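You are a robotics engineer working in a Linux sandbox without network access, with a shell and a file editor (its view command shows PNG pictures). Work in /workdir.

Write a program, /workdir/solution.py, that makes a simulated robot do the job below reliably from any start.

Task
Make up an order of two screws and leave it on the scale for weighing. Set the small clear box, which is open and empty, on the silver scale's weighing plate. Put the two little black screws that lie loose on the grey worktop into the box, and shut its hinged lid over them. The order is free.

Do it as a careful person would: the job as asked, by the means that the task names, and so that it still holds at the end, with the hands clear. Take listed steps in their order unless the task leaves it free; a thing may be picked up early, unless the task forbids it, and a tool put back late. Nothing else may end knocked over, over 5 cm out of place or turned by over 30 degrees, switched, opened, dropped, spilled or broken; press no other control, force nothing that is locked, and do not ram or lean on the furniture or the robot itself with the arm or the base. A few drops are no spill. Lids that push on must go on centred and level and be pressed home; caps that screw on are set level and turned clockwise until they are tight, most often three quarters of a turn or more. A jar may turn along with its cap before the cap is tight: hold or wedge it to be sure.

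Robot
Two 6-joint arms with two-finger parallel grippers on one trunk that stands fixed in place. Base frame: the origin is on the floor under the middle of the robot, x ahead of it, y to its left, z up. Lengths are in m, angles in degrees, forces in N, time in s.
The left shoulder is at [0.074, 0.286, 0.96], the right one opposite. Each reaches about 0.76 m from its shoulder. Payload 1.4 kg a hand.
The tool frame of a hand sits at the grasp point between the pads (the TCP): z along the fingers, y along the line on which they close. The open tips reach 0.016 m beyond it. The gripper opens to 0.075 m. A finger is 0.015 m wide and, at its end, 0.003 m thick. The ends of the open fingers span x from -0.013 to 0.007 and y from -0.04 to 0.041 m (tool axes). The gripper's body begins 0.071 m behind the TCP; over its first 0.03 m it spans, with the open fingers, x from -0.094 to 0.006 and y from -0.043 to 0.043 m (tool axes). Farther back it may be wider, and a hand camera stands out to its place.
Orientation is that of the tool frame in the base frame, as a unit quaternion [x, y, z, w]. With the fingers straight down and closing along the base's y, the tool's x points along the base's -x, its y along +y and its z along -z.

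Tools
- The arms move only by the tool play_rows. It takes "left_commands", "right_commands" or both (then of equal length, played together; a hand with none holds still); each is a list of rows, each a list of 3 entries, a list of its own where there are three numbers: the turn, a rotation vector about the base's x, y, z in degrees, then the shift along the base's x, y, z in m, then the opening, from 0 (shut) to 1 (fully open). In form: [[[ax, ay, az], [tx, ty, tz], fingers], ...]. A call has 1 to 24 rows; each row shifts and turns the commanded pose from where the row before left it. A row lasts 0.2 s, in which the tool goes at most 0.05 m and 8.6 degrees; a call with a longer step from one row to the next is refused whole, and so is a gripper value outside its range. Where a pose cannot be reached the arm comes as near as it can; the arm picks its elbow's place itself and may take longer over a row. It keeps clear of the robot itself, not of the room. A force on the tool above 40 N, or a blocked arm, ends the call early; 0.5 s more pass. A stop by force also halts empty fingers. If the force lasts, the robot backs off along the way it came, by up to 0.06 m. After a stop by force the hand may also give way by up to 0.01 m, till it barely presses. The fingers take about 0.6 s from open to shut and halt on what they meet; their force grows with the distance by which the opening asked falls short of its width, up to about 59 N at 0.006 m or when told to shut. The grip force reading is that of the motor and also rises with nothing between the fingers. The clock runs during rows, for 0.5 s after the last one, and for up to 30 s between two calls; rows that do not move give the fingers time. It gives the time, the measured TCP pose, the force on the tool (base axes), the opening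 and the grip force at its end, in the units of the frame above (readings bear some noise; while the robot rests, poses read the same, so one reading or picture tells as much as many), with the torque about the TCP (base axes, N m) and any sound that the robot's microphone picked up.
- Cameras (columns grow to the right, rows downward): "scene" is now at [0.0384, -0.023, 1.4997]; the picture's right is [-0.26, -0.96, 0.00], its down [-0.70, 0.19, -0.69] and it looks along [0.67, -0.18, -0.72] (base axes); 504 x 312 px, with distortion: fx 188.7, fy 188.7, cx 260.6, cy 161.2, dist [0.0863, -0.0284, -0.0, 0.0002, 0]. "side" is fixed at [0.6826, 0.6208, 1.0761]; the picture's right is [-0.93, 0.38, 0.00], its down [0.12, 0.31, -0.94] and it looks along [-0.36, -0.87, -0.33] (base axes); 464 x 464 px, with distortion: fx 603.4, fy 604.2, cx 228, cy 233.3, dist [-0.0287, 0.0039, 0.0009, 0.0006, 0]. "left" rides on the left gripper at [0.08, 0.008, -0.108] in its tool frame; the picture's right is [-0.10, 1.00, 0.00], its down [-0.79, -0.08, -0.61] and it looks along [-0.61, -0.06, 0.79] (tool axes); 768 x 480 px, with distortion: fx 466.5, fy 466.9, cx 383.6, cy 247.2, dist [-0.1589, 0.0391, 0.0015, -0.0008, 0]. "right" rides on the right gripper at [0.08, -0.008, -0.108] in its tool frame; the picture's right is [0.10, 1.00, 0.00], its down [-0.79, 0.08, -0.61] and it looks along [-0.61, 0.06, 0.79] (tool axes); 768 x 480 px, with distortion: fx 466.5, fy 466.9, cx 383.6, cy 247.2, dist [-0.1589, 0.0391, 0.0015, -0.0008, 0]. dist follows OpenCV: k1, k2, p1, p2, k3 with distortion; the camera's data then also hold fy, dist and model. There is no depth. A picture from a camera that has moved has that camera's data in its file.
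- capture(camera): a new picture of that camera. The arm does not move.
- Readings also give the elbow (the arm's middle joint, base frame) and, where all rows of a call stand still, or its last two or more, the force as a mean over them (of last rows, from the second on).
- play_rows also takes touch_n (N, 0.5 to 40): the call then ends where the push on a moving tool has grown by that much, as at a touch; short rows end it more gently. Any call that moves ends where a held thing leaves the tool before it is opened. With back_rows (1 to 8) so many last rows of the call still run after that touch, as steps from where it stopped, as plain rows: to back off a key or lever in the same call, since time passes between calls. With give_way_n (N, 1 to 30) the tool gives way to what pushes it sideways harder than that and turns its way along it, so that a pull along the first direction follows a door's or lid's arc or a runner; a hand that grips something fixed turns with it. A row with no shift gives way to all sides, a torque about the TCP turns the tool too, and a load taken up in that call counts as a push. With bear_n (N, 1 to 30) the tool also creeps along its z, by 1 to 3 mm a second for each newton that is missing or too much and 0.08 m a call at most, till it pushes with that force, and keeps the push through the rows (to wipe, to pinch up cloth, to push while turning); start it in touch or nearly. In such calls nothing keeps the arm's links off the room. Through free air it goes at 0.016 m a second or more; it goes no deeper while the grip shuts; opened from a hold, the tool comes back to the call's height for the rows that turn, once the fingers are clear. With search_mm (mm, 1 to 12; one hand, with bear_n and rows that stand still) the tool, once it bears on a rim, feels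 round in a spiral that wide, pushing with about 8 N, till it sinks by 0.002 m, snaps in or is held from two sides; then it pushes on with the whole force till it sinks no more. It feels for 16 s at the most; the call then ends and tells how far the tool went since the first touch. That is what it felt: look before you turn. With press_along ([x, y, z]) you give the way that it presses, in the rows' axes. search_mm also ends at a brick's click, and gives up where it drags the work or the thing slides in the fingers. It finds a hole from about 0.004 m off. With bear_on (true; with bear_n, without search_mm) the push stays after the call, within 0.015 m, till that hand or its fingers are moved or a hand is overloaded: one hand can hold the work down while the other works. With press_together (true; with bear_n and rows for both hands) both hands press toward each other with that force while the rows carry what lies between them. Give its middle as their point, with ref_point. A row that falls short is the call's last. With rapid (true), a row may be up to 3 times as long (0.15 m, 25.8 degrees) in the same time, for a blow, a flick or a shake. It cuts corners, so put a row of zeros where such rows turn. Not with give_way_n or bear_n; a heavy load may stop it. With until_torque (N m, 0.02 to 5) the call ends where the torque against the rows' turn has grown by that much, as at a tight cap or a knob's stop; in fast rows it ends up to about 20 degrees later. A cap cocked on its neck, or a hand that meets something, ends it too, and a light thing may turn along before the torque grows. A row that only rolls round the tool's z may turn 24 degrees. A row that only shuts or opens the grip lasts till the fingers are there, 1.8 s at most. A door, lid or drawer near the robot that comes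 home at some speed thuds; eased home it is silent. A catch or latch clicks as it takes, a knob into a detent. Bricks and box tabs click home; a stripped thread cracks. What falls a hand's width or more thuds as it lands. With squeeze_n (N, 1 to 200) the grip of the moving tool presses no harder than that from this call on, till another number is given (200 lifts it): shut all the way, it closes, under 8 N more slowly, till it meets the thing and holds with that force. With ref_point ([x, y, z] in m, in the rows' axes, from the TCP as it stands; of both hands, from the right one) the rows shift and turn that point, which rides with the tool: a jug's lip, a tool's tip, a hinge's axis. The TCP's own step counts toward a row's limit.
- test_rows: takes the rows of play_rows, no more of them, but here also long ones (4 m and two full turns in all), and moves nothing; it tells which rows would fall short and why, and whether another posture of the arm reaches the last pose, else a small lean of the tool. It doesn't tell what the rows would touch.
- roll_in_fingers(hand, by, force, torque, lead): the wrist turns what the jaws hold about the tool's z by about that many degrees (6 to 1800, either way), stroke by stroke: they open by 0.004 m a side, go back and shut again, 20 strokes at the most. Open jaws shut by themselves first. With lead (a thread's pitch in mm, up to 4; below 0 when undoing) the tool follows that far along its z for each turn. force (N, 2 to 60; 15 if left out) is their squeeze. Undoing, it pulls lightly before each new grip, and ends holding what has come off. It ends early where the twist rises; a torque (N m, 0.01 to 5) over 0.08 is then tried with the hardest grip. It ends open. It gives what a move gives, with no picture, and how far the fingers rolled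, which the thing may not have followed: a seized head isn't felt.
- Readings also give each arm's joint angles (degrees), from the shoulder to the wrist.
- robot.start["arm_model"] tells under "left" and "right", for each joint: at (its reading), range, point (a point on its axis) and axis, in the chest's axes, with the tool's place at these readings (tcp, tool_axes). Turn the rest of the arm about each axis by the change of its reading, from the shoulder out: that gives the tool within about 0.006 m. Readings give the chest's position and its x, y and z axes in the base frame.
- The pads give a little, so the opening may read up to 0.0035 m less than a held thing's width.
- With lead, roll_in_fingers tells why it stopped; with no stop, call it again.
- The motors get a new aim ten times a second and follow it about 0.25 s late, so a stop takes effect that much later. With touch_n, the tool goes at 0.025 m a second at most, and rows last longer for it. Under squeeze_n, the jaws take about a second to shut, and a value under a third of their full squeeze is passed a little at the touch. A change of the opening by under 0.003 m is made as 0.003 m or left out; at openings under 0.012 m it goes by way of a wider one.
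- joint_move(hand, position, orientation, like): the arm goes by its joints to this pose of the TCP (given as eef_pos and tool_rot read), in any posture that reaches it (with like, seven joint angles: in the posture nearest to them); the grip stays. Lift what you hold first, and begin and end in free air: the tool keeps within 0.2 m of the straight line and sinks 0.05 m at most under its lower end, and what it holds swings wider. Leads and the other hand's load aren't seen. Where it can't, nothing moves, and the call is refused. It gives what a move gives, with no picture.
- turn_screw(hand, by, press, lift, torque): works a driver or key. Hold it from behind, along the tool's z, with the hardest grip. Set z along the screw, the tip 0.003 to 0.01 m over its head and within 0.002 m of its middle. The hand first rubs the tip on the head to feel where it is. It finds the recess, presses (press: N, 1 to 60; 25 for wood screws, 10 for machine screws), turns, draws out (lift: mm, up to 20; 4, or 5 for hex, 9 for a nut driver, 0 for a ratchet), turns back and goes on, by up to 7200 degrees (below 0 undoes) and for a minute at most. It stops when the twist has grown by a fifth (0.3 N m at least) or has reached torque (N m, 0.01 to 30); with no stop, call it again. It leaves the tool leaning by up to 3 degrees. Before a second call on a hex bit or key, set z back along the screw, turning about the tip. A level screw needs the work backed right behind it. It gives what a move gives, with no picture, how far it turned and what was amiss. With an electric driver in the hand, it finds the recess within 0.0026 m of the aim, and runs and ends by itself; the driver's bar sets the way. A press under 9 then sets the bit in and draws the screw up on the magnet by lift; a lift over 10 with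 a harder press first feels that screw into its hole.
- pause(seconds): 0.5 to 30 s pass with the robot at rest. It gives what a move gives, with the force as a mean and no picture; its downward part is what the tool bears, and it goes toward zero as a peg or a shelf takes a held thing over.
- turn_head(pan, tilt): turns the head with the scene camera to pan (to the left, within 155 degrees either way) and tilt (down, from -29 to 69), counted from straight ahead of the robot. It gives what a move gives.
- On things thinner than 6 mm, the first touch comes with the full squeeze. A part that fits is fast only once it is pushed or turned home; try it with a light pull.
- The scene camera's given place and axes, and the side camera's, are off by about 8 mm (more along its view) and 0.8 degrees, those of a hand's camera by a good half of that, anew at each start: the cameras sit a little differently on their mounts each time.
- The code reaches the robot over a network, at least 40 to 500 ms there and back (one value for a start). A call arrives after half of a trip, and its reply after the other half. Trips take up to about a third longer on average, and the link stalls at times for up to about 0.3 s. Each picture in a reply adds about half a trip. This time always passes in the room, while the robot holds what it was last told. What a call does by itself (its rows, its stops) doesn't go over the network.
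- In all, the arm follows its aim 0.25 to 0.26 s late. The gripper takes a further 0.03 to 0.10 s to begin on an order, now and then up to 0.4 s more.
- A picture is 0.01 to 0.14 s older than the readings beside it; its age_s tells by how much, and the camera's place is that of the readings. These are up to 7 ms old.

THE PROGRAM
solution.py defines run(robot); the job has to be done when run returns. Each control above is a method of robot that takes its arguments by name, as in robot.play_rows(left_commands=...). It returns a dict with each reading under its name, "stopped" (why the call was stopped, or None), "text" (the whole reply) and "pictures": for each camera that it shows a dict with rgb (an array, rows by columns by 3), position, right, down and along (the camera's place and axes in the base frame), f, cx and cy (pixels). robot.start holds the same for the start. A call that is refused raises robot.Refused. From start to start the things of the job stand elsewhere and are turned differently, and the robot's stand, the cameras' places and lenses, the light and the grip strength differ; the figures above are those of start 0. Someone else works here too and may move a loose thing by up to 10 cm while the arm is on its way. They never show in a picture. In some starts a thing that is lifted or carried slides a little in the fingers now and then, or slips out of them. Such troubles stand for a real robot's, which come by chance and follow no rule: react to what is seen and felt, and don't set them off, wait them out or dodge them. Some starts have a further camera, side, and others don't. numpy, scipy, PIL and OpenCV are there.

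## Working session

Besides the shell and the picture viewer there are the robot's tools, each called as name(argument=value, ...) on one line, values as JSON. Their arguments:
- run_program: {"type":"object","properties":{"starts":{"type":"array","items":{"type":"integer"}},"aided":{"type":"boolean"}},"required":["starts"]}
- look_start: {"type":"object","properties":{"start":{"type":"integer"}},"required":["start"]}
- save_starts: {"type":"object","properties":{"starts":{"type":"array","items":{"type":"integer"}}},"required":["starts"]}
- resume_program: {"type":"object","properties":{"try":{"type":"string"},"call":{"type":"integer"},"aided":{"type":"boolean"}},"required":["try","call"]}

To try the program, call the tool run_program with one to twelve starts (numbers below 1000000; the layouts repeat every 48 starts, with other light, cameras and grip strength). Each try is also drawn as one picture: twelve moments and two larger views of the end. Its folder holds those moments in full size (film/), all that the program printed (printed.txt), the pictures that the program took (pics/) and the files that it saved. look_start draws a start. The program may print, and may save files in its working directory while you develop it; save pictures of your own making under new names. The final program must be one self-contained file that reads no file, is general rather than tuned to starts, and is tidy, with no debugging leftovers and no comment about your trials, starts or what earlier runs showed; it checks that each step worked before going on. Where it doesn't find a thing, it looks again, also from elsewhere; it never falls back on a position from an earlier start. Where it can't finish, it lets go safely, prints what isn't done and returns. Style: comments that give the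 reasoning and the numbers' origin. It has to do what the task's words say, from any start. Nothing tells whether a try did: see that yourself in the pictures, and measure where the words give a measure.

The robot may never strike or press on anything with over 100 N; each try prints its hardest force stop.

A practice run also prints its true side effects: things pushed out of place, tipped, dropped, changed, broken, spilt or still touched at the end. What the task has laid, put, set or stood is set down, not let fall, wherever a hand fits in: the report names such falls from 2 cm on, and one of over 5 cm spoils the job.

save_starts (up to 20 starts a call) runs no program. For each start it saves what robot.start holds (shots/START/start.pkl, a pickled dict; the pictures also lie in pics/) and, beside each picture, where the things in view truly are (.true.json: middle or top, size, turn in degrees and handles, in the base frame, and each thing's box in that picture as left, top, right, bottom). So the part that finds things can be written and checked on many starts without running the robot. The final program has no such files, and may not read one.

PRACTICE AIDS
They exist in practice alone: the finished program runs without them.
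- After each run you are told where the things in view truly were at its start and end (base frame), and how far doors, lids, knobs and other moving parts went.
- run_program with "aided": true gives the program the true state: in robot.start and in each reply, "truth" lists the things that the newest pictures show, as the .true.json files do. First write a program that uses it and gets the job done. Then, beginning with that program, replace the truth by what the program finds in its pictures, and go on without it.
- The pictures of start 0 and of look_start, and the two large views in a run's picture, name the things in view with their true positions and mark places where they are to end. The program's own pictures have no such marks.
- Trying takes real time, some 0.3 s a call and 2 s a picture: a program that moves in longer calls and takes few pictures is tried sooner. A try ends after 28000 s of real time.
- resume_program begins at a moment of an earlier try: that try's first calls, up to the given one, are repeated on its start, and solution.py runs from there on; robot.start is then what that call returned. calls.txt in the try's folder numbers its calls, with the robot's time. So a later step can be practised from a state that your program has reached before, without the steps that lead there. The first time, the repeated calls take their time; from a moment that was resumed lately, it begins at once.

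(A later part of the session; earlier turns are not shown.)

run_program(starts=[85052,40701,511220,651800,429661,845759,55798,539618,288744,929418,617416,928739], aided=false)

```text
start 85052: the program ran to its end; ended at 298 s after 132 calls; force stops 0; side effects: none; picture: runs/059_start85052/film.png
truly, at the start (base frame, m): clear screw box middle [0.42, -0.14, 0.785], turned 140.0 degrees; kitchen scale pan top [0.534, 0.01, 0.798], turned -90.0 degrees; motor screw middle [0.339, -0.236, 0.783], turned 168.0 degrees; screw box top [0.42, -0.14, 0.784], turned 140.0 degrees; motor screw middle [0.503, 0.212, 0.783], turned -134.0 degrees; screw box lid middle [0.399, -0.165, 0.8], turned to 150.0 degrees (shut 0.0, open 150.0); kitchen scale tare button middle [0.43, -0.045, 0.799], slid to -0.0 (shut 0.0, open 0.002); kitchen scale middle [0.516, 0.01, 0.789], turned -90.0 degrees; top drawer middle [0.511, 0.01, 0.668], slid to 0.0 (shut 0.0, open 0.365); top right parts cabinet drawer middle [0.715, -0.136, 1.015], slid to 0.0 (shut 0.0, open 0.125); middle right parts cabinet drawer middle [0.715, -0.136, 0.917], slid to 0.0 (shut 0.0, open 0.125); bottom right parts cabinet drawer middle [0.715, -0.136, 0.82], slid to 0.0 (shut 0.0, open 0.125); top third parts cabinet drawer middle [0.715, -0.039, 1.015], slid to 0.0 (shut 0.0, open 0.125); top second parts cabinet drawer middle [0.715, 0.058, 1.015], slid to 0.0 (shut 0.0, open 0.125)
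truly, at the end (base frame, m): clear screw box middle [0.535, -0.008, 0.803], turned 166.0 degrees; kitchen scale pan top [0.534, 0.01, 0.798], turned -90.0 degrees; motor screw middle [0.522, 0.001, 0.805], turned 130.0 degrees; screw box top [0.535, -0.008, 0.802], turned 166.0 degrees; motor screw middle [0.545, -0.006, 0.804], turned -120.0 degrees; screw box lid middle [0.535, -0.007, 0.81], turned to -0.0 degrees (shut 0.0, open 150.0); kitchen scale tare button middle [0.43, -0.045, 0.799], slid to -0.0 (shut 0.0, open 0.002); bench brush middle [0.25, 0.59, 0.764], turned -80.0 degrees; cell tester middle [0.4, 0.57, 0.765], turned -99.0 degrees; steel parts dish middle [0.545, 0.45, 0.767], turned -90.0 degrees; kitchen scale middle [0.516, 0.01, 0.789], turned -90.0 degrees; aa battery middle [0.5, 0.616, 0.757], turned -18.0 degrees; motor screw middle [0.688, 0.155, 0.892], turned -70.0 degrees; battery pack middle [0.395, 0.67, 0.764], turned 13.0 degrees; top right parts cabinet drawer middle [0.715, -0.136, 1.015], slid to 0.0 (shut 0.0, open 0.125); middle right parts cabinet drawer middle [0.715, -0.136, 0.917], slid to 0.0 (shut 0.0, open 0.125)
truly, parts that move: screw box lid turns from 0 (shut) to 150 (open) degrees: 150 at the start, -0 to 150 on the way, -0 at the end; kitchen scale tare button slides from 0 (shut) to 2 (open) mm: -0 at the start, -0 to -0 on the way, -0 at the end; top drawer slides from 0 (shut) to 365 (open) mm: 0 at the start, 0 to 0 on the way, 0 at the end; top right parts cabinet drawer slides from 0 (shut) to 125 (open) mm: 0 at the start, 0 to 0 on the way, 0 at the end; middle right parts cabinet drawer slides from 0 (shut) to 125 (open) mm: 0 at the start, 0 to 0 on the way, 0 at the end; bottom right parts cabinet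 drawer slides from 0 (shut) to 125 (open) mm: 0 at the start, 0 to 0 on the way, 0 at the end; top third parts cabinet drawer slides from 0 (shut) to 125 (open) mm: 0 at the start, 0 to 0 on the way, 0 at the end; top second parts cabinet drawer slides from 0 (shut) to 125 (open) mm: 0 at the start, 0 to 0 on the way, 0 at the end

start 40701: the program ran to its end; ended at 455 s after 248 calls; force stops 0; side effects: none; picture: runs/059_start40701/film.png
truly, at the start (base frame, m): clear screw box middle [0.534, -0.24, 0.785], turned 32.0 degrees; kitchen scale pan top [0.636, -0.057, 0.798], turned -135.0 degrees; motor screw middle [0.369, -0.122, 0.783], turned 6.0 degrees; screw box top [0.534, -0.24, 0.784], turned 32.0 degrees; motor screw middle [0.707, 0.19, 0.783], turned 55.0 degrees; screw box lid middle [0.517, -0.212, 0.8], turned to 150.0 degrees (shut 0.0, open 150.0); kitchen scale tare button middle [0.524, -0.022, 0.799], slid to -0.0 (shut 0.0, open 0.002); kitchen scale middle [0.624, -0.044, 0.789], turned -135.0 degrees
truly, at the end (base frame, m): clear screw box middle [0.601, -0.084, 0.803], turned 148.0 degrees; kitchen scale pan top [0.638, -0.056, 0.798], turned -135.0 degrees; motor screw middle [0.612, -0.084, 0.807], turned -109.0 degrees; screw box top [0.601, -0.084, 0.802], turned 148.0 degrees; motor screw middle [0.593, -0.071, 0.804], turned 7.0 degrees; screw box lid middle [0.601, -0.084, 0.813], turned to 9.6 degrees (shut 0.0, open 150.0); top right parts cabinet drawer middle [0.657, -0.283, 1.015], slid to 0.0 (shut 0.0, open 0.125); middle right parts cabinet drawer middle [0.657, -0.283, 0.917], slid to 0.0 (shut 0.0, open 0.125); motor screw middle [0.638, -0.264, 0.795], turned -115.0 degrees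; bottom right parts cabinet drawer middle [0.657, -0.283, 0.82], slid to 0.0 (shut 0.0, open 0.125); kitchen scale tare button middle [0.525, -0.021, 0.799], slid to -0.0 (shut 0.0, open 0.002); motor screw middle [0.656, -0.282, 0.795], turned -115.0 degrees; top third parts cabinet drawer middle [0.726, -0.215, 1.015], slid to 0.0 (shut 0.0, open 0.125)
truly, parts that move: screw box lid turns from 0 (shut) to 150 (open) degrees: 150 at the start, 7.8 to 150 on the way, 9.6 at the end; kitchen scale tare button slides from 0 (shut) to 2 (open) mm: -0 at the start, -0 to -0 on the way, -0 at the end; top right parts cabinet drawer slides from 0 (shut) to 125 (open) mm: 0 at the start, 0 to 0 on the way, 0 at the end; middle right parts cabinet drawer slides from 0 (shut) to 125 (open) mm: 0 at the start, 0 to 0 on the way, 0 at the end; bottom right parts cabinet drawer slides from 0 (shut) to 125 (open) mm: 0 at the start, 0 to 0 on the way, 0 at the end; top third parts cabinet drawer slides from 0 (shut) to 125 (open) mm: 0 at the start, 0 to 0 on the way, 0 at the end; middle third parts cabinet drawer slides from 0 (shut) to 125 (open) mm: 0 at the start, 0 to 0 on the way, 0 at the end; bottom third parts cabinet drawer slides from 0 (shut) to 125 (open) mm: 0 at the start, 0 to 0 on the way, 0 at the end

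start 511220: the program ran to its end; ended at 168 s after 92 calls; force stops 0; side effects: none; picture: runs/059_start511220/film.png
truly, at the start (base frame, m): clear screw box middle [0.509, -0.178, 0.785], turned -168.0 degrees; kitchen scale pan top [0.578, 0.034, 0.798], turned -90.0 degrees; motor screw middle [0.515, -0.24, 0.783], turned 40.0 degrees; screw box top [0.509, -0.178, 0.784], turned -168.0 degrees; motor screw middle [0.588, 0.166, 0.783], turned -64.0 degrees; screw box lid middle [0.516, -0.21, 0.8], turned to 150.0 degrees (shut 0.0, open 150.0); kitchen scale tare button middle [0.474, -0.021, 0.799], slid to -0.0 (shut 0.0, open 0.002); kitchen scale middle [0.56, 0.034, 0.789], turned -90.0 degrees
truly, at the end (base frame, m): clear screw box middle [0.575, 0.024, 0.803], turned -143.0 degrees; kitchen scale pan top [0.578, 0.034, 0.798], turned -90.0 degrees; motor screw middle [0.585, 0.036, 0.805], turned 125.0 degrees; screw box top [0.575, 0.024, 0.802], turned -143.0 degrees; motor screw middle [0.567, 0.017, 0.804], turned 80.0 degrees; screw box lid middle [0.574, 0.024, 0.81], turned to -0.0 degrees (shut 0.0, open 150.0); bench brush middle [0.35, 0.54, 0.764], turned -80.0 degrees; test button middle [0.513, 0.493, 0.771], slid to -0.0 (shut 0.0, open 0.003); kitchen scale tare button middle [0.474, -0.021, 0.799], slid to -0.0 (shut 0.0, open 0.002); cell tester middle [0.5, 0.52, 0.765], turned -99.0 degrees; battery tin middle [0.15, 0.62, 0.775], turned -90.0 degrees; kitchen scale middle [0.56, 0.034, 0.789], turned -90.0 degrees; aa battery middle [0.594, 0.5, 0.757], turned -70.0 degrees; steel parts dish middle [0.645, 0.4, 0.767], turned -90.0 degrees; battery pack middle [0.495, 0.62, 0.764], turned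 13.0 degrees
truly, parts that move: screw box lid turns from 0 (shut) to 150 (open) degrees: 150 at the start, 0 to 150 on the way, -0 at the end; kitchen scale tare button slides from 0 (shut) to 2 (open) mm: -0 at the start, -0 to -0 on the way, -0 at the end; test button slides from 0 (shut) to 3 (open) mm: -0 at the start, -0 to -0 on the way, -0 at the end; top drawer slides from 0 (shut) to 365 (open) mm: 0 at the start, 0 to 0 on the way, 0 at the end; middle right parts cabinet drawer slides from 0 (shut) to 125 (open) mm: 0 at the start, 0 to 0 on the way, 0 at the end; top right parts cabinet drawer slides from 0 (shut) to 125 (open) mm: 0 at the start, 0 to 0 on the way, 0 at the end; bottom right parts cabinet drawer slides from 0 (shut) to 125 (open) mm: 0 at the start, 0 to 0 on the way, 0 at the end; middle third parts cabinet drawer slides from 0 (shut) to 125 (open) mm: 0 at the start, 0 to 0 on the way, 0 at the end

start 651800: the program ran to its end; ended at 150 s after 90 calls; force stops 0; side effects: none; picture: runs/059_start651800/film.png
truly, at the start (base frame, m): clear screw box middle [0.55, -0.114, 0.785], turned -5.0 degrees; kitchen scale pan top [0.574, 0.01, 0.798], turned -90.0 degrees; motor screw middle [0.447, -0.112, 0.783], turned 153.0 degrees; screw box top [0.55, -0.114, 0.784], turned -5.0 degrees; motor screw middle [0.452, 0.131, 0.783], turned -107.0 degrees; screw box lid middle [0.553, -0.082, 0.8], turned to 150.0 degrees (shut 0.0, open 150.0); kitchen scale tare button middle [0.47, -0.045, 0.799], slid to -0.0 (shut 0.0, open 0.002); kitchen scale middle [0.556, 0.01, 0.789], turned -90.0 degrees; top drawer middle [0.561, 0.01, 0.668], slid to 0.0 (shut 0.0, open 0.365)
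truly, at the end (base frame, m): clear screw box middle [0.564, 0.029, 0.803], turned 28.0 degrees; kitchen scale pan top [0.574, 0.01, 0.798], turned -90.0 degrees; motor screw middle [0.577, 0.03, 0.805], turned 124.0 degrees; screw box top [0.564, 0.029, 0.802], turned 28.0 degrees; motor screw middle [0.551, 0.017, 0.804], turned -115.0 degrees; screw box lid middle [0.564, 0.028, 0.81], turned to -0.0 degrees (shut 0.0, open 150.0); kitchen scale tare button middle [0.47, -0.045, 0.799], slid to -0.0 (shut 0.0, open 0.002); bench brush middle [0.3, 0.59, 0.764], turned -80.0 degrees; cell tester middle [0.45, 0.57, 0.765], turned -99.0 degrees; steel parts dish middle [0.595, 0.45, 0.767], turned -90.0 degrees; kitchen scale middle [0.556, 0.01, 0.789], turned -90.0 degrees
truly, parts that move: screw box lid turns from 0 (shut) to 150 (open) degrees: 150 at the start, 0 to 150 on the way, -0 at the end; kitchen scale tare button slides from 0 (shut) to 2 (open) mm: -0 at the start, -0 to -0 on the way, -0 at the end; top drawer slides from 0 (shut) to 365 (open) mm: 0 at the start, 0 to 0 on the way, 0 at the end; top right parts cabinet drawer slides from 0 (shut) to 125 (open) mm: 0 at the start, 0 to 0 on the way, 0 at the end; middle right parts cabinet drawer slides from 0 (shut) to 125 (open) mm: 0 at the start, 0 to 0 on the way, 0 at the end; bottom right parts cabinet drawer slides from 0 (shut) to 125 (open) mm: 0 at the start, 0 to 0 on the way, 0 at the end; middle third parts cabinet drawer slides from 0 (shut) to 125 (open) mm: 0 at the start, 0 to 0 on the way, 0 at the end; top third parts cabinet drawer slides from 0 (shut) to 125 (open) mm: 0 at the start, 0 to 0 on the way, 0 at the end

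start 429661: the program ran to its end; ended at 145 s after 90 calls; force stops 0; side effects: none; picture: runs/059_start429661/film.png
truly, at the start (base frame, m): clear screw box middle [0.595, -0.194, 0.785], turned 91.0 degrees; kitchen scale pan top [0.568, 0.01, 0.798], turned -90.0 degrees; motor screw middle [0.386, -0.139, 0.783], turned -147.0 degrees; screw box top [0.595, -0.194, 0.784], turned 91.0 degrees; motor screw middle [0.397, 0.228, 0.783], turned 67.0 degrees; screw box lid middle [0.563, -0.195, 0.8], turned to 150.0 degrees (shut 0.0, open 150.0); kitchen scale tare button middle [0.464, -0.045, 0.799], slid to -0.0 (shut 0.0, open 0.002); kitchen scale middle [0.55, 0.01, 0.789], turned -90.0 degrees; top drawer middle [0.561, 0.01, 0.668], slid to 0.0 (shut 0.0, open 0.365); top right parts cabinet drawer middle [0.765, -0.136, 1.015], slid to 0.0 (shut 0.0, open 0.125); middle right parts cabinet drawer middle [0.765, -0.136, 0.917], slid to 0.0 (shut 0.0, open 0.125)
truly, at the end (base frame, m): clear screw box middle [0.559, -0.005, 0.803], turned 148.0 degrees; kitchen scale pan top [0.568, 0.01, 0.798], turned -90.0 degrees; motor screw middle [0.569, -0.012, 0.804], turned -54.0 degrees; screw box top [0.559, -0.005, 0.802], turned 148.0 degrees; motor screw middle [0.55, 0.005, 0.805], turned 61.0 degrees; screw box lid middle [0.559, -0.005, 0.81], turned to -0.0 degrees (shut 0.0, open 150.0); kitchen scale tare button middle [0.464, -0.045, 0.799], slid to -0.0 (shut 0.0, open 0.002); bench brush middle [0.3, 0.59, 0.764], turned -80.0 degrees; cell tester middle [0.45, 0.57, 0.765], turned -99.0 degrees; steel parts dish middle [0.595, 0.45, 0.767], turned -90.0 degrees; kitchen scale middle [0.55, 0.01, 0.789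], turned -90.0 degrees
truly, parts that move: screw box lid turns from 0 (shut) to 150 (open) degrees: 150 at the start, 0 to 150 on the way, -0 at the end; kitchen scale tare button slides from 0 (shut) to 2 (open) mm: -0 at the start, -0 to -0 on the way, -0 at the end; top drawer slides from 0 (shut) to 365 (open) mm: 0 at the start, 0 to 0 on the way, 0 at the end; top right parts cabinet drawer slides from 0 (shut) to 125 (open) mm: 0 at the start, 0 to 0 on the way, 0 at the end; middle right parts cabinet drawer slides from 0 (shut) to 125 (open) mm: 0 at the start, 0 to 0 on the way, 0 at the end; bottom right parts cabinet drawer slides from 0 (shut) to 125 (open) mm: 0 at the start, 0 to 0 on the way, 0 at the end; middle third parts cabinet drawer slides from 0 (shut) to 125 (open) mm: 0 at the start, 0 to 0 on the way, 0 at the end; top third parts cabinet drawer slides from 0 (shut) to 125 (open) mm: 0 at the start, 0 to 0 on the way, 0 at the end

start 845759: the program ran to its end; ended at 148 s after 92 calls; force stops 0; side effects: none; picture: runs/059_start845759/film.png
truly, at the start (base frame, m): clear screw box middle [0.457, -0.151, 0.785], turned -174.0 degrees; kitchen scale pan top [0.478, 0.113, 0.798], turned -90.0 degrees; motor screw middle [0.328, -0.082, 0.783], turned 85.0 degrees; screw box top [0.457, -0.151, 0.784], turned -174.0 degrees; motor screw middle [0.402, 0.217, 0.783], turned -40.0 degrees; screw box lid middle [0.46, -0.183, 0.8], turned to 150.0 degrees (shut 0.0, open 150.0); kitchen scale tare button middle [0.374, 0.058, 0.799], slid to -0.0 (shut 0.0, open 0.002); kitchen scale middle [0.46, 0.113, 0.789], turned -90.0 degrees; top drawer middle [0.511, 0.06, 0.668], slid to 0.0 (shut 0.0, open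 0.365); motor screw middle [0.688, 0.205, 0.892], turned -70.0 degrees; top right parts cabinet drawer middle [0.715, -0.086, 1.015], slid to 0.0 (shut 0.0, open 0.125); top second parts cabinet drawer middle [0.715, 0.108, 1.015], slid to 0.0 (shut 0.0, open 0.125); middle right parts cabinet drawer middle [0.715, -0.086, 0.917], slid to 0.0 (shut 0.0, open 0.125); middle second parts cabinet drawer middle [0.715, 0.108, 0.917], slid to 0.0 (shut 0.0, open 0.125); top third parts cabinet drawer middle [0.715, 0.011, 1.015], slid to 0.0 (shut 0.0, open 0.125); middle left parts cabinet drawer middle [0.715, 0.205, 0.917], slid to 0.0 (shut 0.0, open 0.125)
truly, at the end (base frame, m): clear screw box middle [0.469, 0.098, 0.803], turned 150.0 degrees; kitchen scale pan top [0.478, 0.113, 0.798], turned -90.0 degrees; motor screw middle [0.475, 0.091, 0.804], turned 111.0 degrees; screw box top [0.469, 0.098, 0.802], turned 150.0 degrees; motor screw middle [0.46, 0.107, 0.805], turned -117.0 degrees; screw box lid middle [0.469, 0.098, 0.81], turned to -0.0 degrees (shut 0.0, open 150.0); kitchen scale middle [0.46, 0.113, 0.789], turned -90.0 degrees; kitchen scale tare button middle [0.374, 0.058, 0.799], slid to -0.0 (shut 0.0, open 0.002); cell tester middle [0.4, 0.62, 0.765], turned -99.0 degrees; motor screw middle [0.688, 0.205, 0.892], turned -70.0 degrees; bench brush middle [0.25, 0.64, 0.764], turned -80.0 degrees; aa battery middle [0.494, 0.6, 0.757], turned -70.0 degrees; top left parts cabinet drawer middle [0.715, 0.205, 1.015], slid to 0.0 (shut 0.0, open 0.125); middle left parts cabinet drawer middle [0.715, 0.205, 0.917], slid to 0.0 (shut 0.0, open 0.125); motor screw middle [0.713, 0.205, 0.892], turned -70.0 degrees; top drawer middle [0.511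, 0.06, 0.668], slid to 0.0 (shut 0.0, open 0.365)
truly, parts that move: screw box lid turns from 0 (shut) to 150 (open) degrees: 150 at the start, 0 to 150 on the way, -0 at the end; kitchen scale tare button slides from 0 (shut) to 2 (open) mm: -0 at the start, -0 to -0 on the way, -0 at the end; top drawer slides from 0 (shut) to 365 (open) mm: 0 at the start, 0 to 0 on the way, 0 at the end; top right parts cabinet drawer slides from 0 (shut) to 125 (open) mm: 0 at the start, 0 to 0 on the way, 0 at the end; top second parts cabinet drawer slides from 0 (shut) to 125 (open) mm: 0 at the start, 0 to 0 on the way, 0 at the end; middle right parts cabinet drawer slides from 0 (shut) to 125 (open) mm: 0 at the start, 0 to 0 on the way, 0 at the end; middle second parts cabinet drawer slides from 0 (shut) to 125 (open) mm: 0 at the start, 0 to 0 on the way, 0 at the end; top third parts cabinet drawer slides from 0 (shut) to 125 (open) mm: 0 at the start, 0 to 0 on the way, 0 at the end

start 55798: the program ran to its end; ended at 148 s after 89 calls; force stops 0; side effects: none; picture: runs/059_start55798/film.png
truly, at the start (base frame, m): clear screw box middle [0.462, -0.041, 0.785], turned -94.0 degrees; kitchen scale pan top [0.478, 0.091, 0.798], turned -90.0 degrees; motor screw middle [0.381, -0.017, 0.783], turned -122.0 degrees; screw box top [0.462, -0.041, 0.784], turned -94.0 degrees; motor screw middle [0.412, 0.22, 0.783], turned -29.0 degrees; screw box lid middle [0.494, -0.043, 0.8], turned to 150.0 degrees (shut 0.0, open 150.0); kitchen scale tare button middle [0.374, 0.036, 0.799], slid to -0.0 (shut 0.0, open 0.002); kitchen scale middle [0.46, 0.091, 0.789], turned -90.0 degrees; top drawer middle [0.511, 0.01, 0.668], slid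 to 0.0 (shut 0.0, open 0.365); top right parts cabinet drawer middle [0.715, -0.136, 1.015], slid to 0.0 (shut 0.0, open 0.125); middle right parts cabinet drawer middle [0.715, -0.136, 0.917], slid to 0.0 (shut 0.0, open 0.125); top left parts cabinet drawer middle [0.715, 0.155, 1.015], slid to 0.0 (shut 0.0, open 0.125); top third parts cabinet drawer middle [0.715, -0.039, 1.015], slid to 0.0 (shut 0.0, open 0.125); middle third parts cabinet drawer middle [0.715, -0.039, 0.917], slid to 0.0 (shut 0.0, open 0.125); middle left parts cabinet drawer middle [0.715, 0.155, 0.917], slid to 0.0 (shut 0.0, open 0.125); top second parts cabinet drawer middle [0.715, 0.058, 1.015], slid to 0.0 (shut 0.0, open 0.125)
truly, at the end (base frame, m): clear screw box middle [0.49, 0.11, 0.803], turned -31.0 degrees; kitchen scale pan top [0.478, 0.091, 0.798], turned -90.0 degrees; motor screw middle [0.507, 0.105, 0.804], turned -76.0 degrees; screw box top [0.49, 0.11, 0.802], turned -31.0 degrees; motor screw middle [0.475, 0.11, 0.804], turned -128.0 degrees; screw box lid middle [0.49, 0.11, 0.81], turned to -0.0 degrees (shut 0.0, open 150.0); kitchen scale middle [0.46, 0.091, 0.789], turned -90.0 degrees; sprung minus contact middle [0.368, 0.549, 0.776], slid to -0.0 (shut 0.0, open 0.005); kitchen scale tare button middle [0.374, 0.036, 0.799], slid to -0.0 (shut 0.0, open 0.002); test button middle [0.413, 0.543, 0.771], slid to -0.0 (shut 0.0, open 0.003); steel parts dish middle [0.545, 0.45, 0.767], turned -90.0 degrees; cell tester middle [0.4, 0.57, 0.765], turned -99.0 degrees; bench brush middle [0.25, 0.59, 0.764], turned -80.0 degrees; aa battery middle [0.494, 0.55, 0.757], turned -70.0 degrees; aa battery middle [0.551, 0.551, 0.757], turned 38.0 degrees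; aa battery middle [0.523, 0.588, 0.757], turned 8.0 degrees
truly, parts that move: screw box lid turns from 0 (shut) to 150 (open) degrees: 150 at the start, 0 to 150 on the way, -0 at the end; kitchen scale tare button slides from 0 (shut) to 2 (open) mm: -0 at the start, -0 to -0 on the way, -0 at the end; top drawer slides from 0 (shut) to 365 (open) mm: 0 at the start, 0 to 0 on the way, 0 at the end; top right parts cabinet drawer slides from 0 (shut) to 125 (open) mm: 0 at the start, 0 to 0 on the way, 0 at the end; middle right parts cabinet drawer slides from 0 (shut) to 125 (open) mm: 0 at the start, 0 to 0 on the way, 0 at the end; top left parts cabinet drawer slides from 0 (shut) to 125 (open) mm: 0 at the start, 0 to 0 on the way, 0 at the end; top third parts cabinet drawer slides from 0 (shut) to 125 (open) mm: 0 at the start, 0 to 0 on the way, 0 at the end; middle third parts cabinet drawer slides from 0 (shut) to 125 (open) mm: 0 at the start, 0 to 0 on the way, 0 at the end

start 539618: the program ran to its end; ended at 138 s after 89 calls; force stops 0; side effects: none; picture: runs/059_start539618/film.png
truly, at the start (base frame, m): clear screw box middle [0.553, -0.19, 0.785], turned 24.0 degrees; kitchen scale pan top [0.478, 0.082, 0.798], turned -90.0 degrees; motor screw middle [0.428, -0.153, 0.783], turned -141.0 degrees; screw box top [0.553, -0.19, 0.784], turned 24.0 degrees; motor screw middle [0.382, 0.199, 0.783], turned -141.0 degrees; screw box lid middle [0.54, -0.161, 0.8], turned to 150.0 degrees (shut 0.0, open 150.0); kitchen scale tare button middle [0.374, 0.027, 0.799], slid to -0.0 (shut 0.0, open 0.002); kitchen scale middle [0.46, 0.082, 0.789], turned -90.0 degrees; top drawer middle [0.511, 0.01, 0.668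], slid to 0.0 (shut 0.0, open 0.365); top right parts cabinet drawer middle [0.715, -0.136, 1.015], slid to 0.0 (shut 0.0, open 0.125); middle right parts cabinet drawer middle [0.715, -0.136, 0.917], slid to 0.0 (shut 0.0, open 0.125); bottom right parts cabinet drawer middle [0.715, -0.136, 0.82], slid to 0.0 (shut 0.0, open 0.125); top second parts cabinet drawer middle [0.715, 0.058, 1.015], slid to 0.0 (shut 0.0, open 0.125); middle second parts cabinet drawer middle [0.715, 0.058, 0.917], slid to 0.0 (shut 0.0, open 0.125); top third parts cabinet drawer middle [0.715, -0.039, 1.015], slid to 0.0 (shut 0.0, open 0.125)
truly, at the end (base frame, m): clear screw box middle [0.467, 0.094, 0.803], turned 48.0 degrees; kitchen scale pan top [0.478, 0.082, 0.798], turned -90.0 degrees; motor screw middle [0.475, 0.098, 0.804], turned -40.0 degrees; screw box top [0.467, 0.094, 0.802], turned 48.0 degrees; motor screw middle [0.455, 0.083, 0.804], turned -107.0 degrees; screw box lid middle [0.467, 0.094, 0.81], turned to 0.1 degrees (shut 0.0, open 150.0); kitchen scale middle [0.46, 0.082, 0.789], turned -90.0 degrees; kitchen scale tare button middle [0.374, 0.027, 0.799], slid to -0.0 (shut 0.0, open 0.002); bench brush middle [0.25, 0.59, 0.764], turned -80.0 degrees; cell tester middle [0.4, 0.57, 0.765], turned -99.0 degrees; aa battery middle [0.523, 0.588, 0.757], turned 8.0 degrees; motor screw middle [0.688, 0.155, 0.892], turned -70.0 degrees; aa battery middle [0.5, 0.616, 0.757], turned -18.0 degrees; battery pack middle [0.395, 0.67, 0.764], turned 13.0 degrees; top right parts cabinet drawer middle [0.715, -0.136, 1.015], slid to 0.0 (shut 0.0, open 0.125); middle right parts cabinet drawer middle [0.715, -0.136, 0.917], slid to 0.0 (shut 0.0, open 0.125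)
truly, parts that move: screw box lid turns from 0 (shut) to 150 (open) degrees: 150 at the start, 0.1 to 150 on the way, 0.1 at the end; kitchen scale tare button slides from 0 (shut) to 2 (open) mm: -0 at the start, -0 to -0 on the way, -0 at the end; top drawer slides from 0 (shut) to 365 (open) mm: 0 at the start, 0 to 0 on the way, 0 at the end; top right parts cabinet drawer slides from 0 (shut) to 125 (open) mm: 0 at the start, 0 to 0 on the way, 0 at the end; middle right parts cabinet drawer slides from 0 (shut) to 125 (open) mm: 0 at the start, 0 to 0 on the way, 0 at the end; bottom right parts cabinet drawer slides from 0 (shut) to 125 (open) mm: 0 at the start, 0 to 0 on the way, 0 at the end; top second parts cabinet drawer slides from 0 (shut) to 125 (open) mm: 0 at the start, 0 to 0 on the way, 0 at the end; middle second parts cabinet drawer slides from 0 (shut) to 125 (open) mm: 0 at the start, 0 to 0 on the way, 0 at the end

start 288744: the program ran to its end; ended at 143 s after 88 calls; force stops 0; side effects: none; picture: runs/059_start288744/film.png
truly, at the start (base frame, m): clear screw box middle [0.534, -0.112, 0.785], turned -47.0 degrees; kitchen scale pan top [0.556, 0.06, 0.798], turned -90.0 degrees; motor screw middle [0.376, -0.18, 0.783], turned 34.0 degrees; screw box top [0.534, -0.112, 0.784], turned -47.0 degrees; motor screw middle [0.475, 0.3, 0.783], turned 36.0 degrees; screw box lid middle [0.558, -0.09, 0.8], turned to 150.0 degrees (shut 0.0, open 150.0); kitchen scale tare button middle [0.452, 0.005, 0.799], slid to -0.0 (shut 0.0, open 0.002); kitchen scale middle [0.538, 0.06, 0.789], turned -90.0 degrees; top drawer middle [0.561, 0.06, 0.668], slid to 0.0 (shut 0.0, open 0.365); motor screw middle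 [0.738, 0.205, 0.892], turned -70.0 degrees
truly, at the end (base frame, m): clear screw box middle [0.56, 0.065, 0.803], turned -41.0 degrees; kitchen scale pan top [0.556, 0.06, 0.798], turned -90.0 degrees; motor screw middle [0.572, 0.062, 0.804], turned 135.0 degrees; screw box top [0.56, 0.065, 0.802], turned -41.0 degrees; motor screw middle [0.547, 0.071, 0.805], turned 71.0 degrees; screw box lid middle [0.559, 0.065, 0.81], turned to -0.0 degrees (shut 0.0, open 150.0); kitchen scale tare button middle [0.452, 0.005, 0.799], slid to -0.0 (shut 0.0, open 0.002); bench brush middle [0.3, 0.64, 0.764], turned -80.0 degrees; kitchen scale middle [0.538, 0.06, 0.789], turned -90.0 degrees; cell tester middle [0.45, 0.62, 0.765], turned -99.0 degrees; steel parts dish middle [0.595, 0.5, 0.767], turned -90.0 degrees
truly, parts that move: screw box lid turns from 0 (shut) to 150 (open) degrees: 150 at the start, 0 to 150 on the way, -0 at the end; kitchen scale tare button slides from 0 (shut) to 2 (open) mm: -0 at the start, -0 to -0 on the way, -0 at the end; top drawer slides from 0 (shut) to 365 (open) mm: 0 at the start, 0 to 0 on the way, 0 at the end; top right parts cabinet drawer slides from 0 (shut) to 125 (open) mm: 0 at the start, 0 to 0 on the way, 0 at the end; middle right parts cabinet drawer slides from 0 (shut) to 125 (open) mm: 0 at the start, 0 to 0 on the way, 0 at the end; bottom right parts cabinet drawer slides from 0 (shut) to 125 (open) mm: 0 at the start, 0 to 0 on the way, 0 at the end; middle third parts cabinet drawer slides from 0 (shut) to 125 (open) mm: 0 at the start, 0 to 0 on the way, 0 at the end; top third parts cabinet drawer slides from 0 (shut) to 125 (open) mm: 0 at the start, 0 to 0 on the way, 0 at the end

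start 929418: the program ran to its end; ended at 254 s after 132 calls; force stops 0; side effects: none; picture: runs/059_start929418/film.png
truly, at the start (base frame, m): clear screw box middle [0.595, -0.181, 0.785], turned 32.0 degrees; kitchen scale pan top [0.526, 0.01, 0.798], turned -90.0 degrees; motor screw middle [0.489, -0.237, 0.783], turned 180.0 degrees; screw box top [0.595, -0.181, 0.784], turned 32.0 degrees; motor screw middle [0.407, 0.243, 0.783], turned 89.0 degrees; screw box lid middle [0.578, -0.154, 0.8], turned to 150.0 degrees (shut 0.0, open 150.0); kitchen scale tare button middle [0.422, -0.045, 0.799], slid to -0.0 (shut 0.0, open 0.002); kitchen scale middle [0.508, 0.01, 0.789], turned -90.0 degrees; top right parts cabinet drawer middle [0.715, -0.136, 1.015], slid to 0.0 (shut 0.0, open 0.125); middle right parts cabinet drawer middle [0.715, -0.136, 0.917], slid to 0.0 (shut 0.0, open 0.125); top drawer middle [0.511, 0.01, 0.668], slid to 0.0 (shut 0.0, open 0.365); top third parts cabinet drawer middle [0.715, -0.039, 1.015], slid to 0.0 (shut 0.0, open 0.125); bottom right parts cabinet drawer middle [0.715, -0.136, 0.82], slid to 0.0 (shut 0.0, open 0.125); middle third parts cabinet drawer middle [0.715, -0.039, 0.917], slid to 0.0 (shut 0.0, open 0.125); small servo middle [0.697, -0.041, 0.806], turned -80.0 degrees; bottom third parts cabinet drawer middle [0.715, -0.039, 0.82], slid to 0.0 (shut 0.0, open 0.125)
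truly, at the end (base frame, m): clear screw box middle [0.521, 0.029, 0.803], turned 14.0 degrees; kitchen scale pan top [0.526, 0.01, 0.798], turned -90.0 degrees; motor screw middle [0.531, 0.027, 0.804], turned 105.0 degrees; screw box top [0.521, 0.029, 0.802], turned 14.0 degrees; motor screw middle [0.513, 0.023, 0.805], turned 54.0 degrees; screw box lid middle [0.522, 0.028, 0.81], turned to 0.0 degrees (shut 0.0, open 150.0); kitchen scale tare button middle [0.422, -0.045, 0.799], slid to -0.0 (shut 0.0, open 0.002); bench brush middle [0.25, 0.59, 0.764], turned -80.0 degrees; cell tester middle [0.4, 0.57, 0.765], turned -99.0 degrees; steel parts dish middle [0.545, 0.45, 0.767], turned -90.0 degrees; aa battery middle [0.494, 0.55, 0.757], turned -70.0 degrees; kitchen scale middle [0.508, 0.01, 0.789], turned -90.0 degrees; aa battery middle [0.523, 0.588, 0.757], turned 8.0 degrees; aa battery middle [0.5, 0.616, 0.757], turned -18.0 degrees; battery pack middle [0.395, 0.67, 0.764], turned 13.0 degrees
truly, parts that move: screw box lid turns from 0 (shut) to 150 (open) degrees: 150 at the start, 0 to 150 on the way, 0 at the end; kitchen scale tare button slides from 0 (shut) to 2 (open) mm: -0 at the start, -0 to -0 on the way, -0 at the end; top right parts cabinet drawer slides from 0 (shut) to 125 (open) mm: 0 at the start, 0 to 0 on the way, 0 at the end; middle right parts cabinet drawer slides from 0 (shut) to 125 (open) mm: 0 at the start, 0 to 0 on the way, 0 at the end; top drawer slides from 0 (shut) to 365 (open) mm: 0 at the start, 0 to 0 on the way, 0 at the end; top third parts cabinet drawer slides from 0 (shut) to 125 (open) mm: 0 at the start, 0 to 0 on the way, 0 at the end; bottom right parts cabinet drawer slides from 0 (shut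) to 125 (open) mm: 0 at the start, 0 to 0 on the way, 0 at the end; middle third parts cabinet drawer slides from 0 (shut) to 125 (open) mm: 0 at the start, 0 to 0 on the way, 0 at the end

start 617416: the program ran to its end; ended at 181 s after 95 calls; force stops 0; side effects: none; picture: runs/059_start617416/film.png
truly, at the start (base frame, m): clear screw box middle [0.488, -0.172, 0.785], turned -40.0 degrees; kitchen scale pan top [0.528, -0.024, 0.798], turned -90.0 degrees; motor screw middle [0.431, -0.22, 0.783], turned 81.0 degrees; screw box top [0.488, -0.172, 0.784], turned -40.0 degrees; motor screw middle [0.556, 0.208, 0.783], turned -27.0 degrees; screw box lid middle [0.509, -0.147, 0.8], turned to 150.0 degrees (shut 0.0, open 150.0); kitchen scale tare button middle [0.424, -0.079, 0.799], slid to -0.0 (shut 0.0, open 0.002); kitchen scale middle [0.51, -0.024, 0.789], turned -90.0 degrees; top drawer middle [0.561, 0.01, 0.668], slid to 0.0 (shut 0.0, open 0.365)
truly, at the end (base frame, m): clear screw box middle [0.526, -0.016, 0.803], turned -45.0 degrees; kitchen scale pan top [0.528, -0.024, 0.798], turned -90.0 degrees; motor screw middle [0.538, -0.015, 0.804], turned 149.0 degrees; screw box top [0.526, -0.016, 0.802], turned -45.0 degrees; motor screw middle [0.515, -0.009, 0.804], turned 44.0 degrees; screw box lid middle [0.526, -0.016, 0.81], turned to -0.0 degrees (shut 0.0, open 150.0); kitchen scale tare button middle [0.424, -0.079, 0.799], slid to -0.0 (shut 0.0, open 0.002); bench brush middle [0.3, 0.59, 0.764], turned -80.0 degrees; test button middle [0.463, 0.543, 0.771], slid to -0.0 (shut 0.0, open 0.003); cell tester middle [0.45, 0.57, 0.765], turned -99.0 degrees; kitchen scale middle [0.51,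 -0.024, 0.789], turned -90.0 degrees; steel parts dish middle [0.595, 0.45, 0.767], turned -90.0 degrees; aa battery middle [0.544, 0.55, 0.757], turned -70.0 degrees
truly, parts that move: screw box lid turns from 0 (shut) to 150 (open) degrees: 150 at the start, 0 to 150 on the way, -0 at the end; kitchen scale tare button slides from 0 (shut) to 2 (open) mm: -0 at the start, -0 to -0 on the way, -0 at the end; top drawer slides from 0 (shut) to 365 (open) mm: 0 at the start, 0 to 0 on the way, 0 at the end; test button slides from 0 (shut) to 3 (open) mm: -0 at the start, -0 to -0 on the way, -0 at the end; top right parts cabinet drawer slides from 0 (shut) to 125 (open) mm: 0 at the start, 0 to 0 on the way, 0 at the end; middle right parts cabinet drawer slides from 0 (shut) to 125 (open) mm: 0 at the start, 0 to 0 on the way, 0 at the end; bottom right parts cabinet drawer slides from 0 (shut) to 125 (open) mm: 0 at the start, 0 to 0 on the way, 0 at the end; middle third parts cabinet drawer slides from 0 (shut) to 125 (open) mm: 0 at the start, 0 to 0 on the way, 0 at the end

start 928739: the program ran to its end; ended at 181 s after 115 calls; force stops 0; side effects: none; picture: runs/059_start928739/film.png
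truly, at the start (base frame, m): clear screw box middle [0.503, -0.247, 0.785], turned 167.0 degrees; kitchen scale pan top [0.526, -0.04, 0.798], turned -90.0 degrees; screw box top [0.503, -0.247, 0.784], turned 167.0 degrees; motor screw middle [0.486, 0.117, 0.783], turned -124.0 degrees; screw box lid middle [0.495, -0.279, 0.8], turned to 150.0 degrees (shut 0.0, open 150.0); kitchen scale tare button middle [0.422, -0.095, 0.799], slid to -0.0 (shut 0.0, open 0.002); kitchen scale middle [0.508, -0.04, 0.789], turned -90.0 degrees
truly, at the end (base frame, m): clear screw box middle [0.539, -0.055, 0.803], turned -149.0 degrees; kitchen scale pan top [0.526, -0.04, 0.798], turned -90.0 degrees; motor screw middle [0.525, -0.057, 0.805], turned 107.0 degrees; screw box top [0.539, -0.055, 0.802], turned -149.0 degrees; motor screw middle [0.548, -0.048, 0.805], turned -132.0 degrees; screw box lid middle [0.539, -0.055, 0.81], turned to -0.0 degrees (shut 0.0, open 150.0); kitchen scale tare button middle [0.422, -0.095, 0.799], slid to -0.0 (shut 0.0, open 0.002); bench brush middle [0.35, 0.54, 0.764], turned -80.0 degrees; kitchen scale middle [0.508, -0.04, 0.789], turned -90.0 degrees; steel parts dish middle [0.645, 0.4, 0.767], turned -90.0 degrees
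truly, parts that move: screw box lid turns from 0 (shut) to 150 (open) degrees: 150 at the start, 0 to 150 on the way, -0 at the end; kitchen scale tare button slides from 0 (shut) to 2 (open) mm: -0 at the start, -0 to -0 on the way, -0 at the end; top drawer slides from 0 (shut) to 365 (open) mm: 0 at the start, 0 to 0 on the way, 0 at the end; middle right parts cabinet drawer slides from 0 (shut) to 125 (open) mm: 0 at the start, 0 to 0 on the way, 0 at the end; top right parts cabinet drawer slides from 0 (shut) to 125 (open) mm: 0 at the start, 0 to 0 on the way, 0 at the end; bottom right parts cabinet drawer slides from 0 (shut) to 125 (open) mm: 0 at the start, 0 to 0 on the way, 0 at the end; middle third parts cabinet drawer slides from 0 (shut) to 125 (open) mm: 0 at the start, 0 to 0 on the way, 0 at the end; top third parts cabinet drawer slides from 0 (shut) to 125 (open) mm: 0 at the start, 0 to 0 on the way, 0 at the end
```

```bash
cd /workdir && ls runs | tail -30 && ls runs/059_start40701 && cat runs/059_start40701/printed.txt && wc -l solution.py
```

```text
053_start129724
053_start176233
053_start256254
053_start269244
053_start367718
053_start526426
053_start777843
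053_start81280
053_start84255
053_start884290
053_start889890
053_start98474
054_start884290
054_start889890
055_start889890
056_start889890
057_start889890
058_start889890
059_start288744
059_start40701
059_start429661
059_start511220
059_start539618
059_start55798
059_start617416
059_start651800
059_start845759
059_start85052
059_start928739
059_start929418
calls.txt
film
film.png
pics
printed.txt
solution.py
1835 solution.py
```

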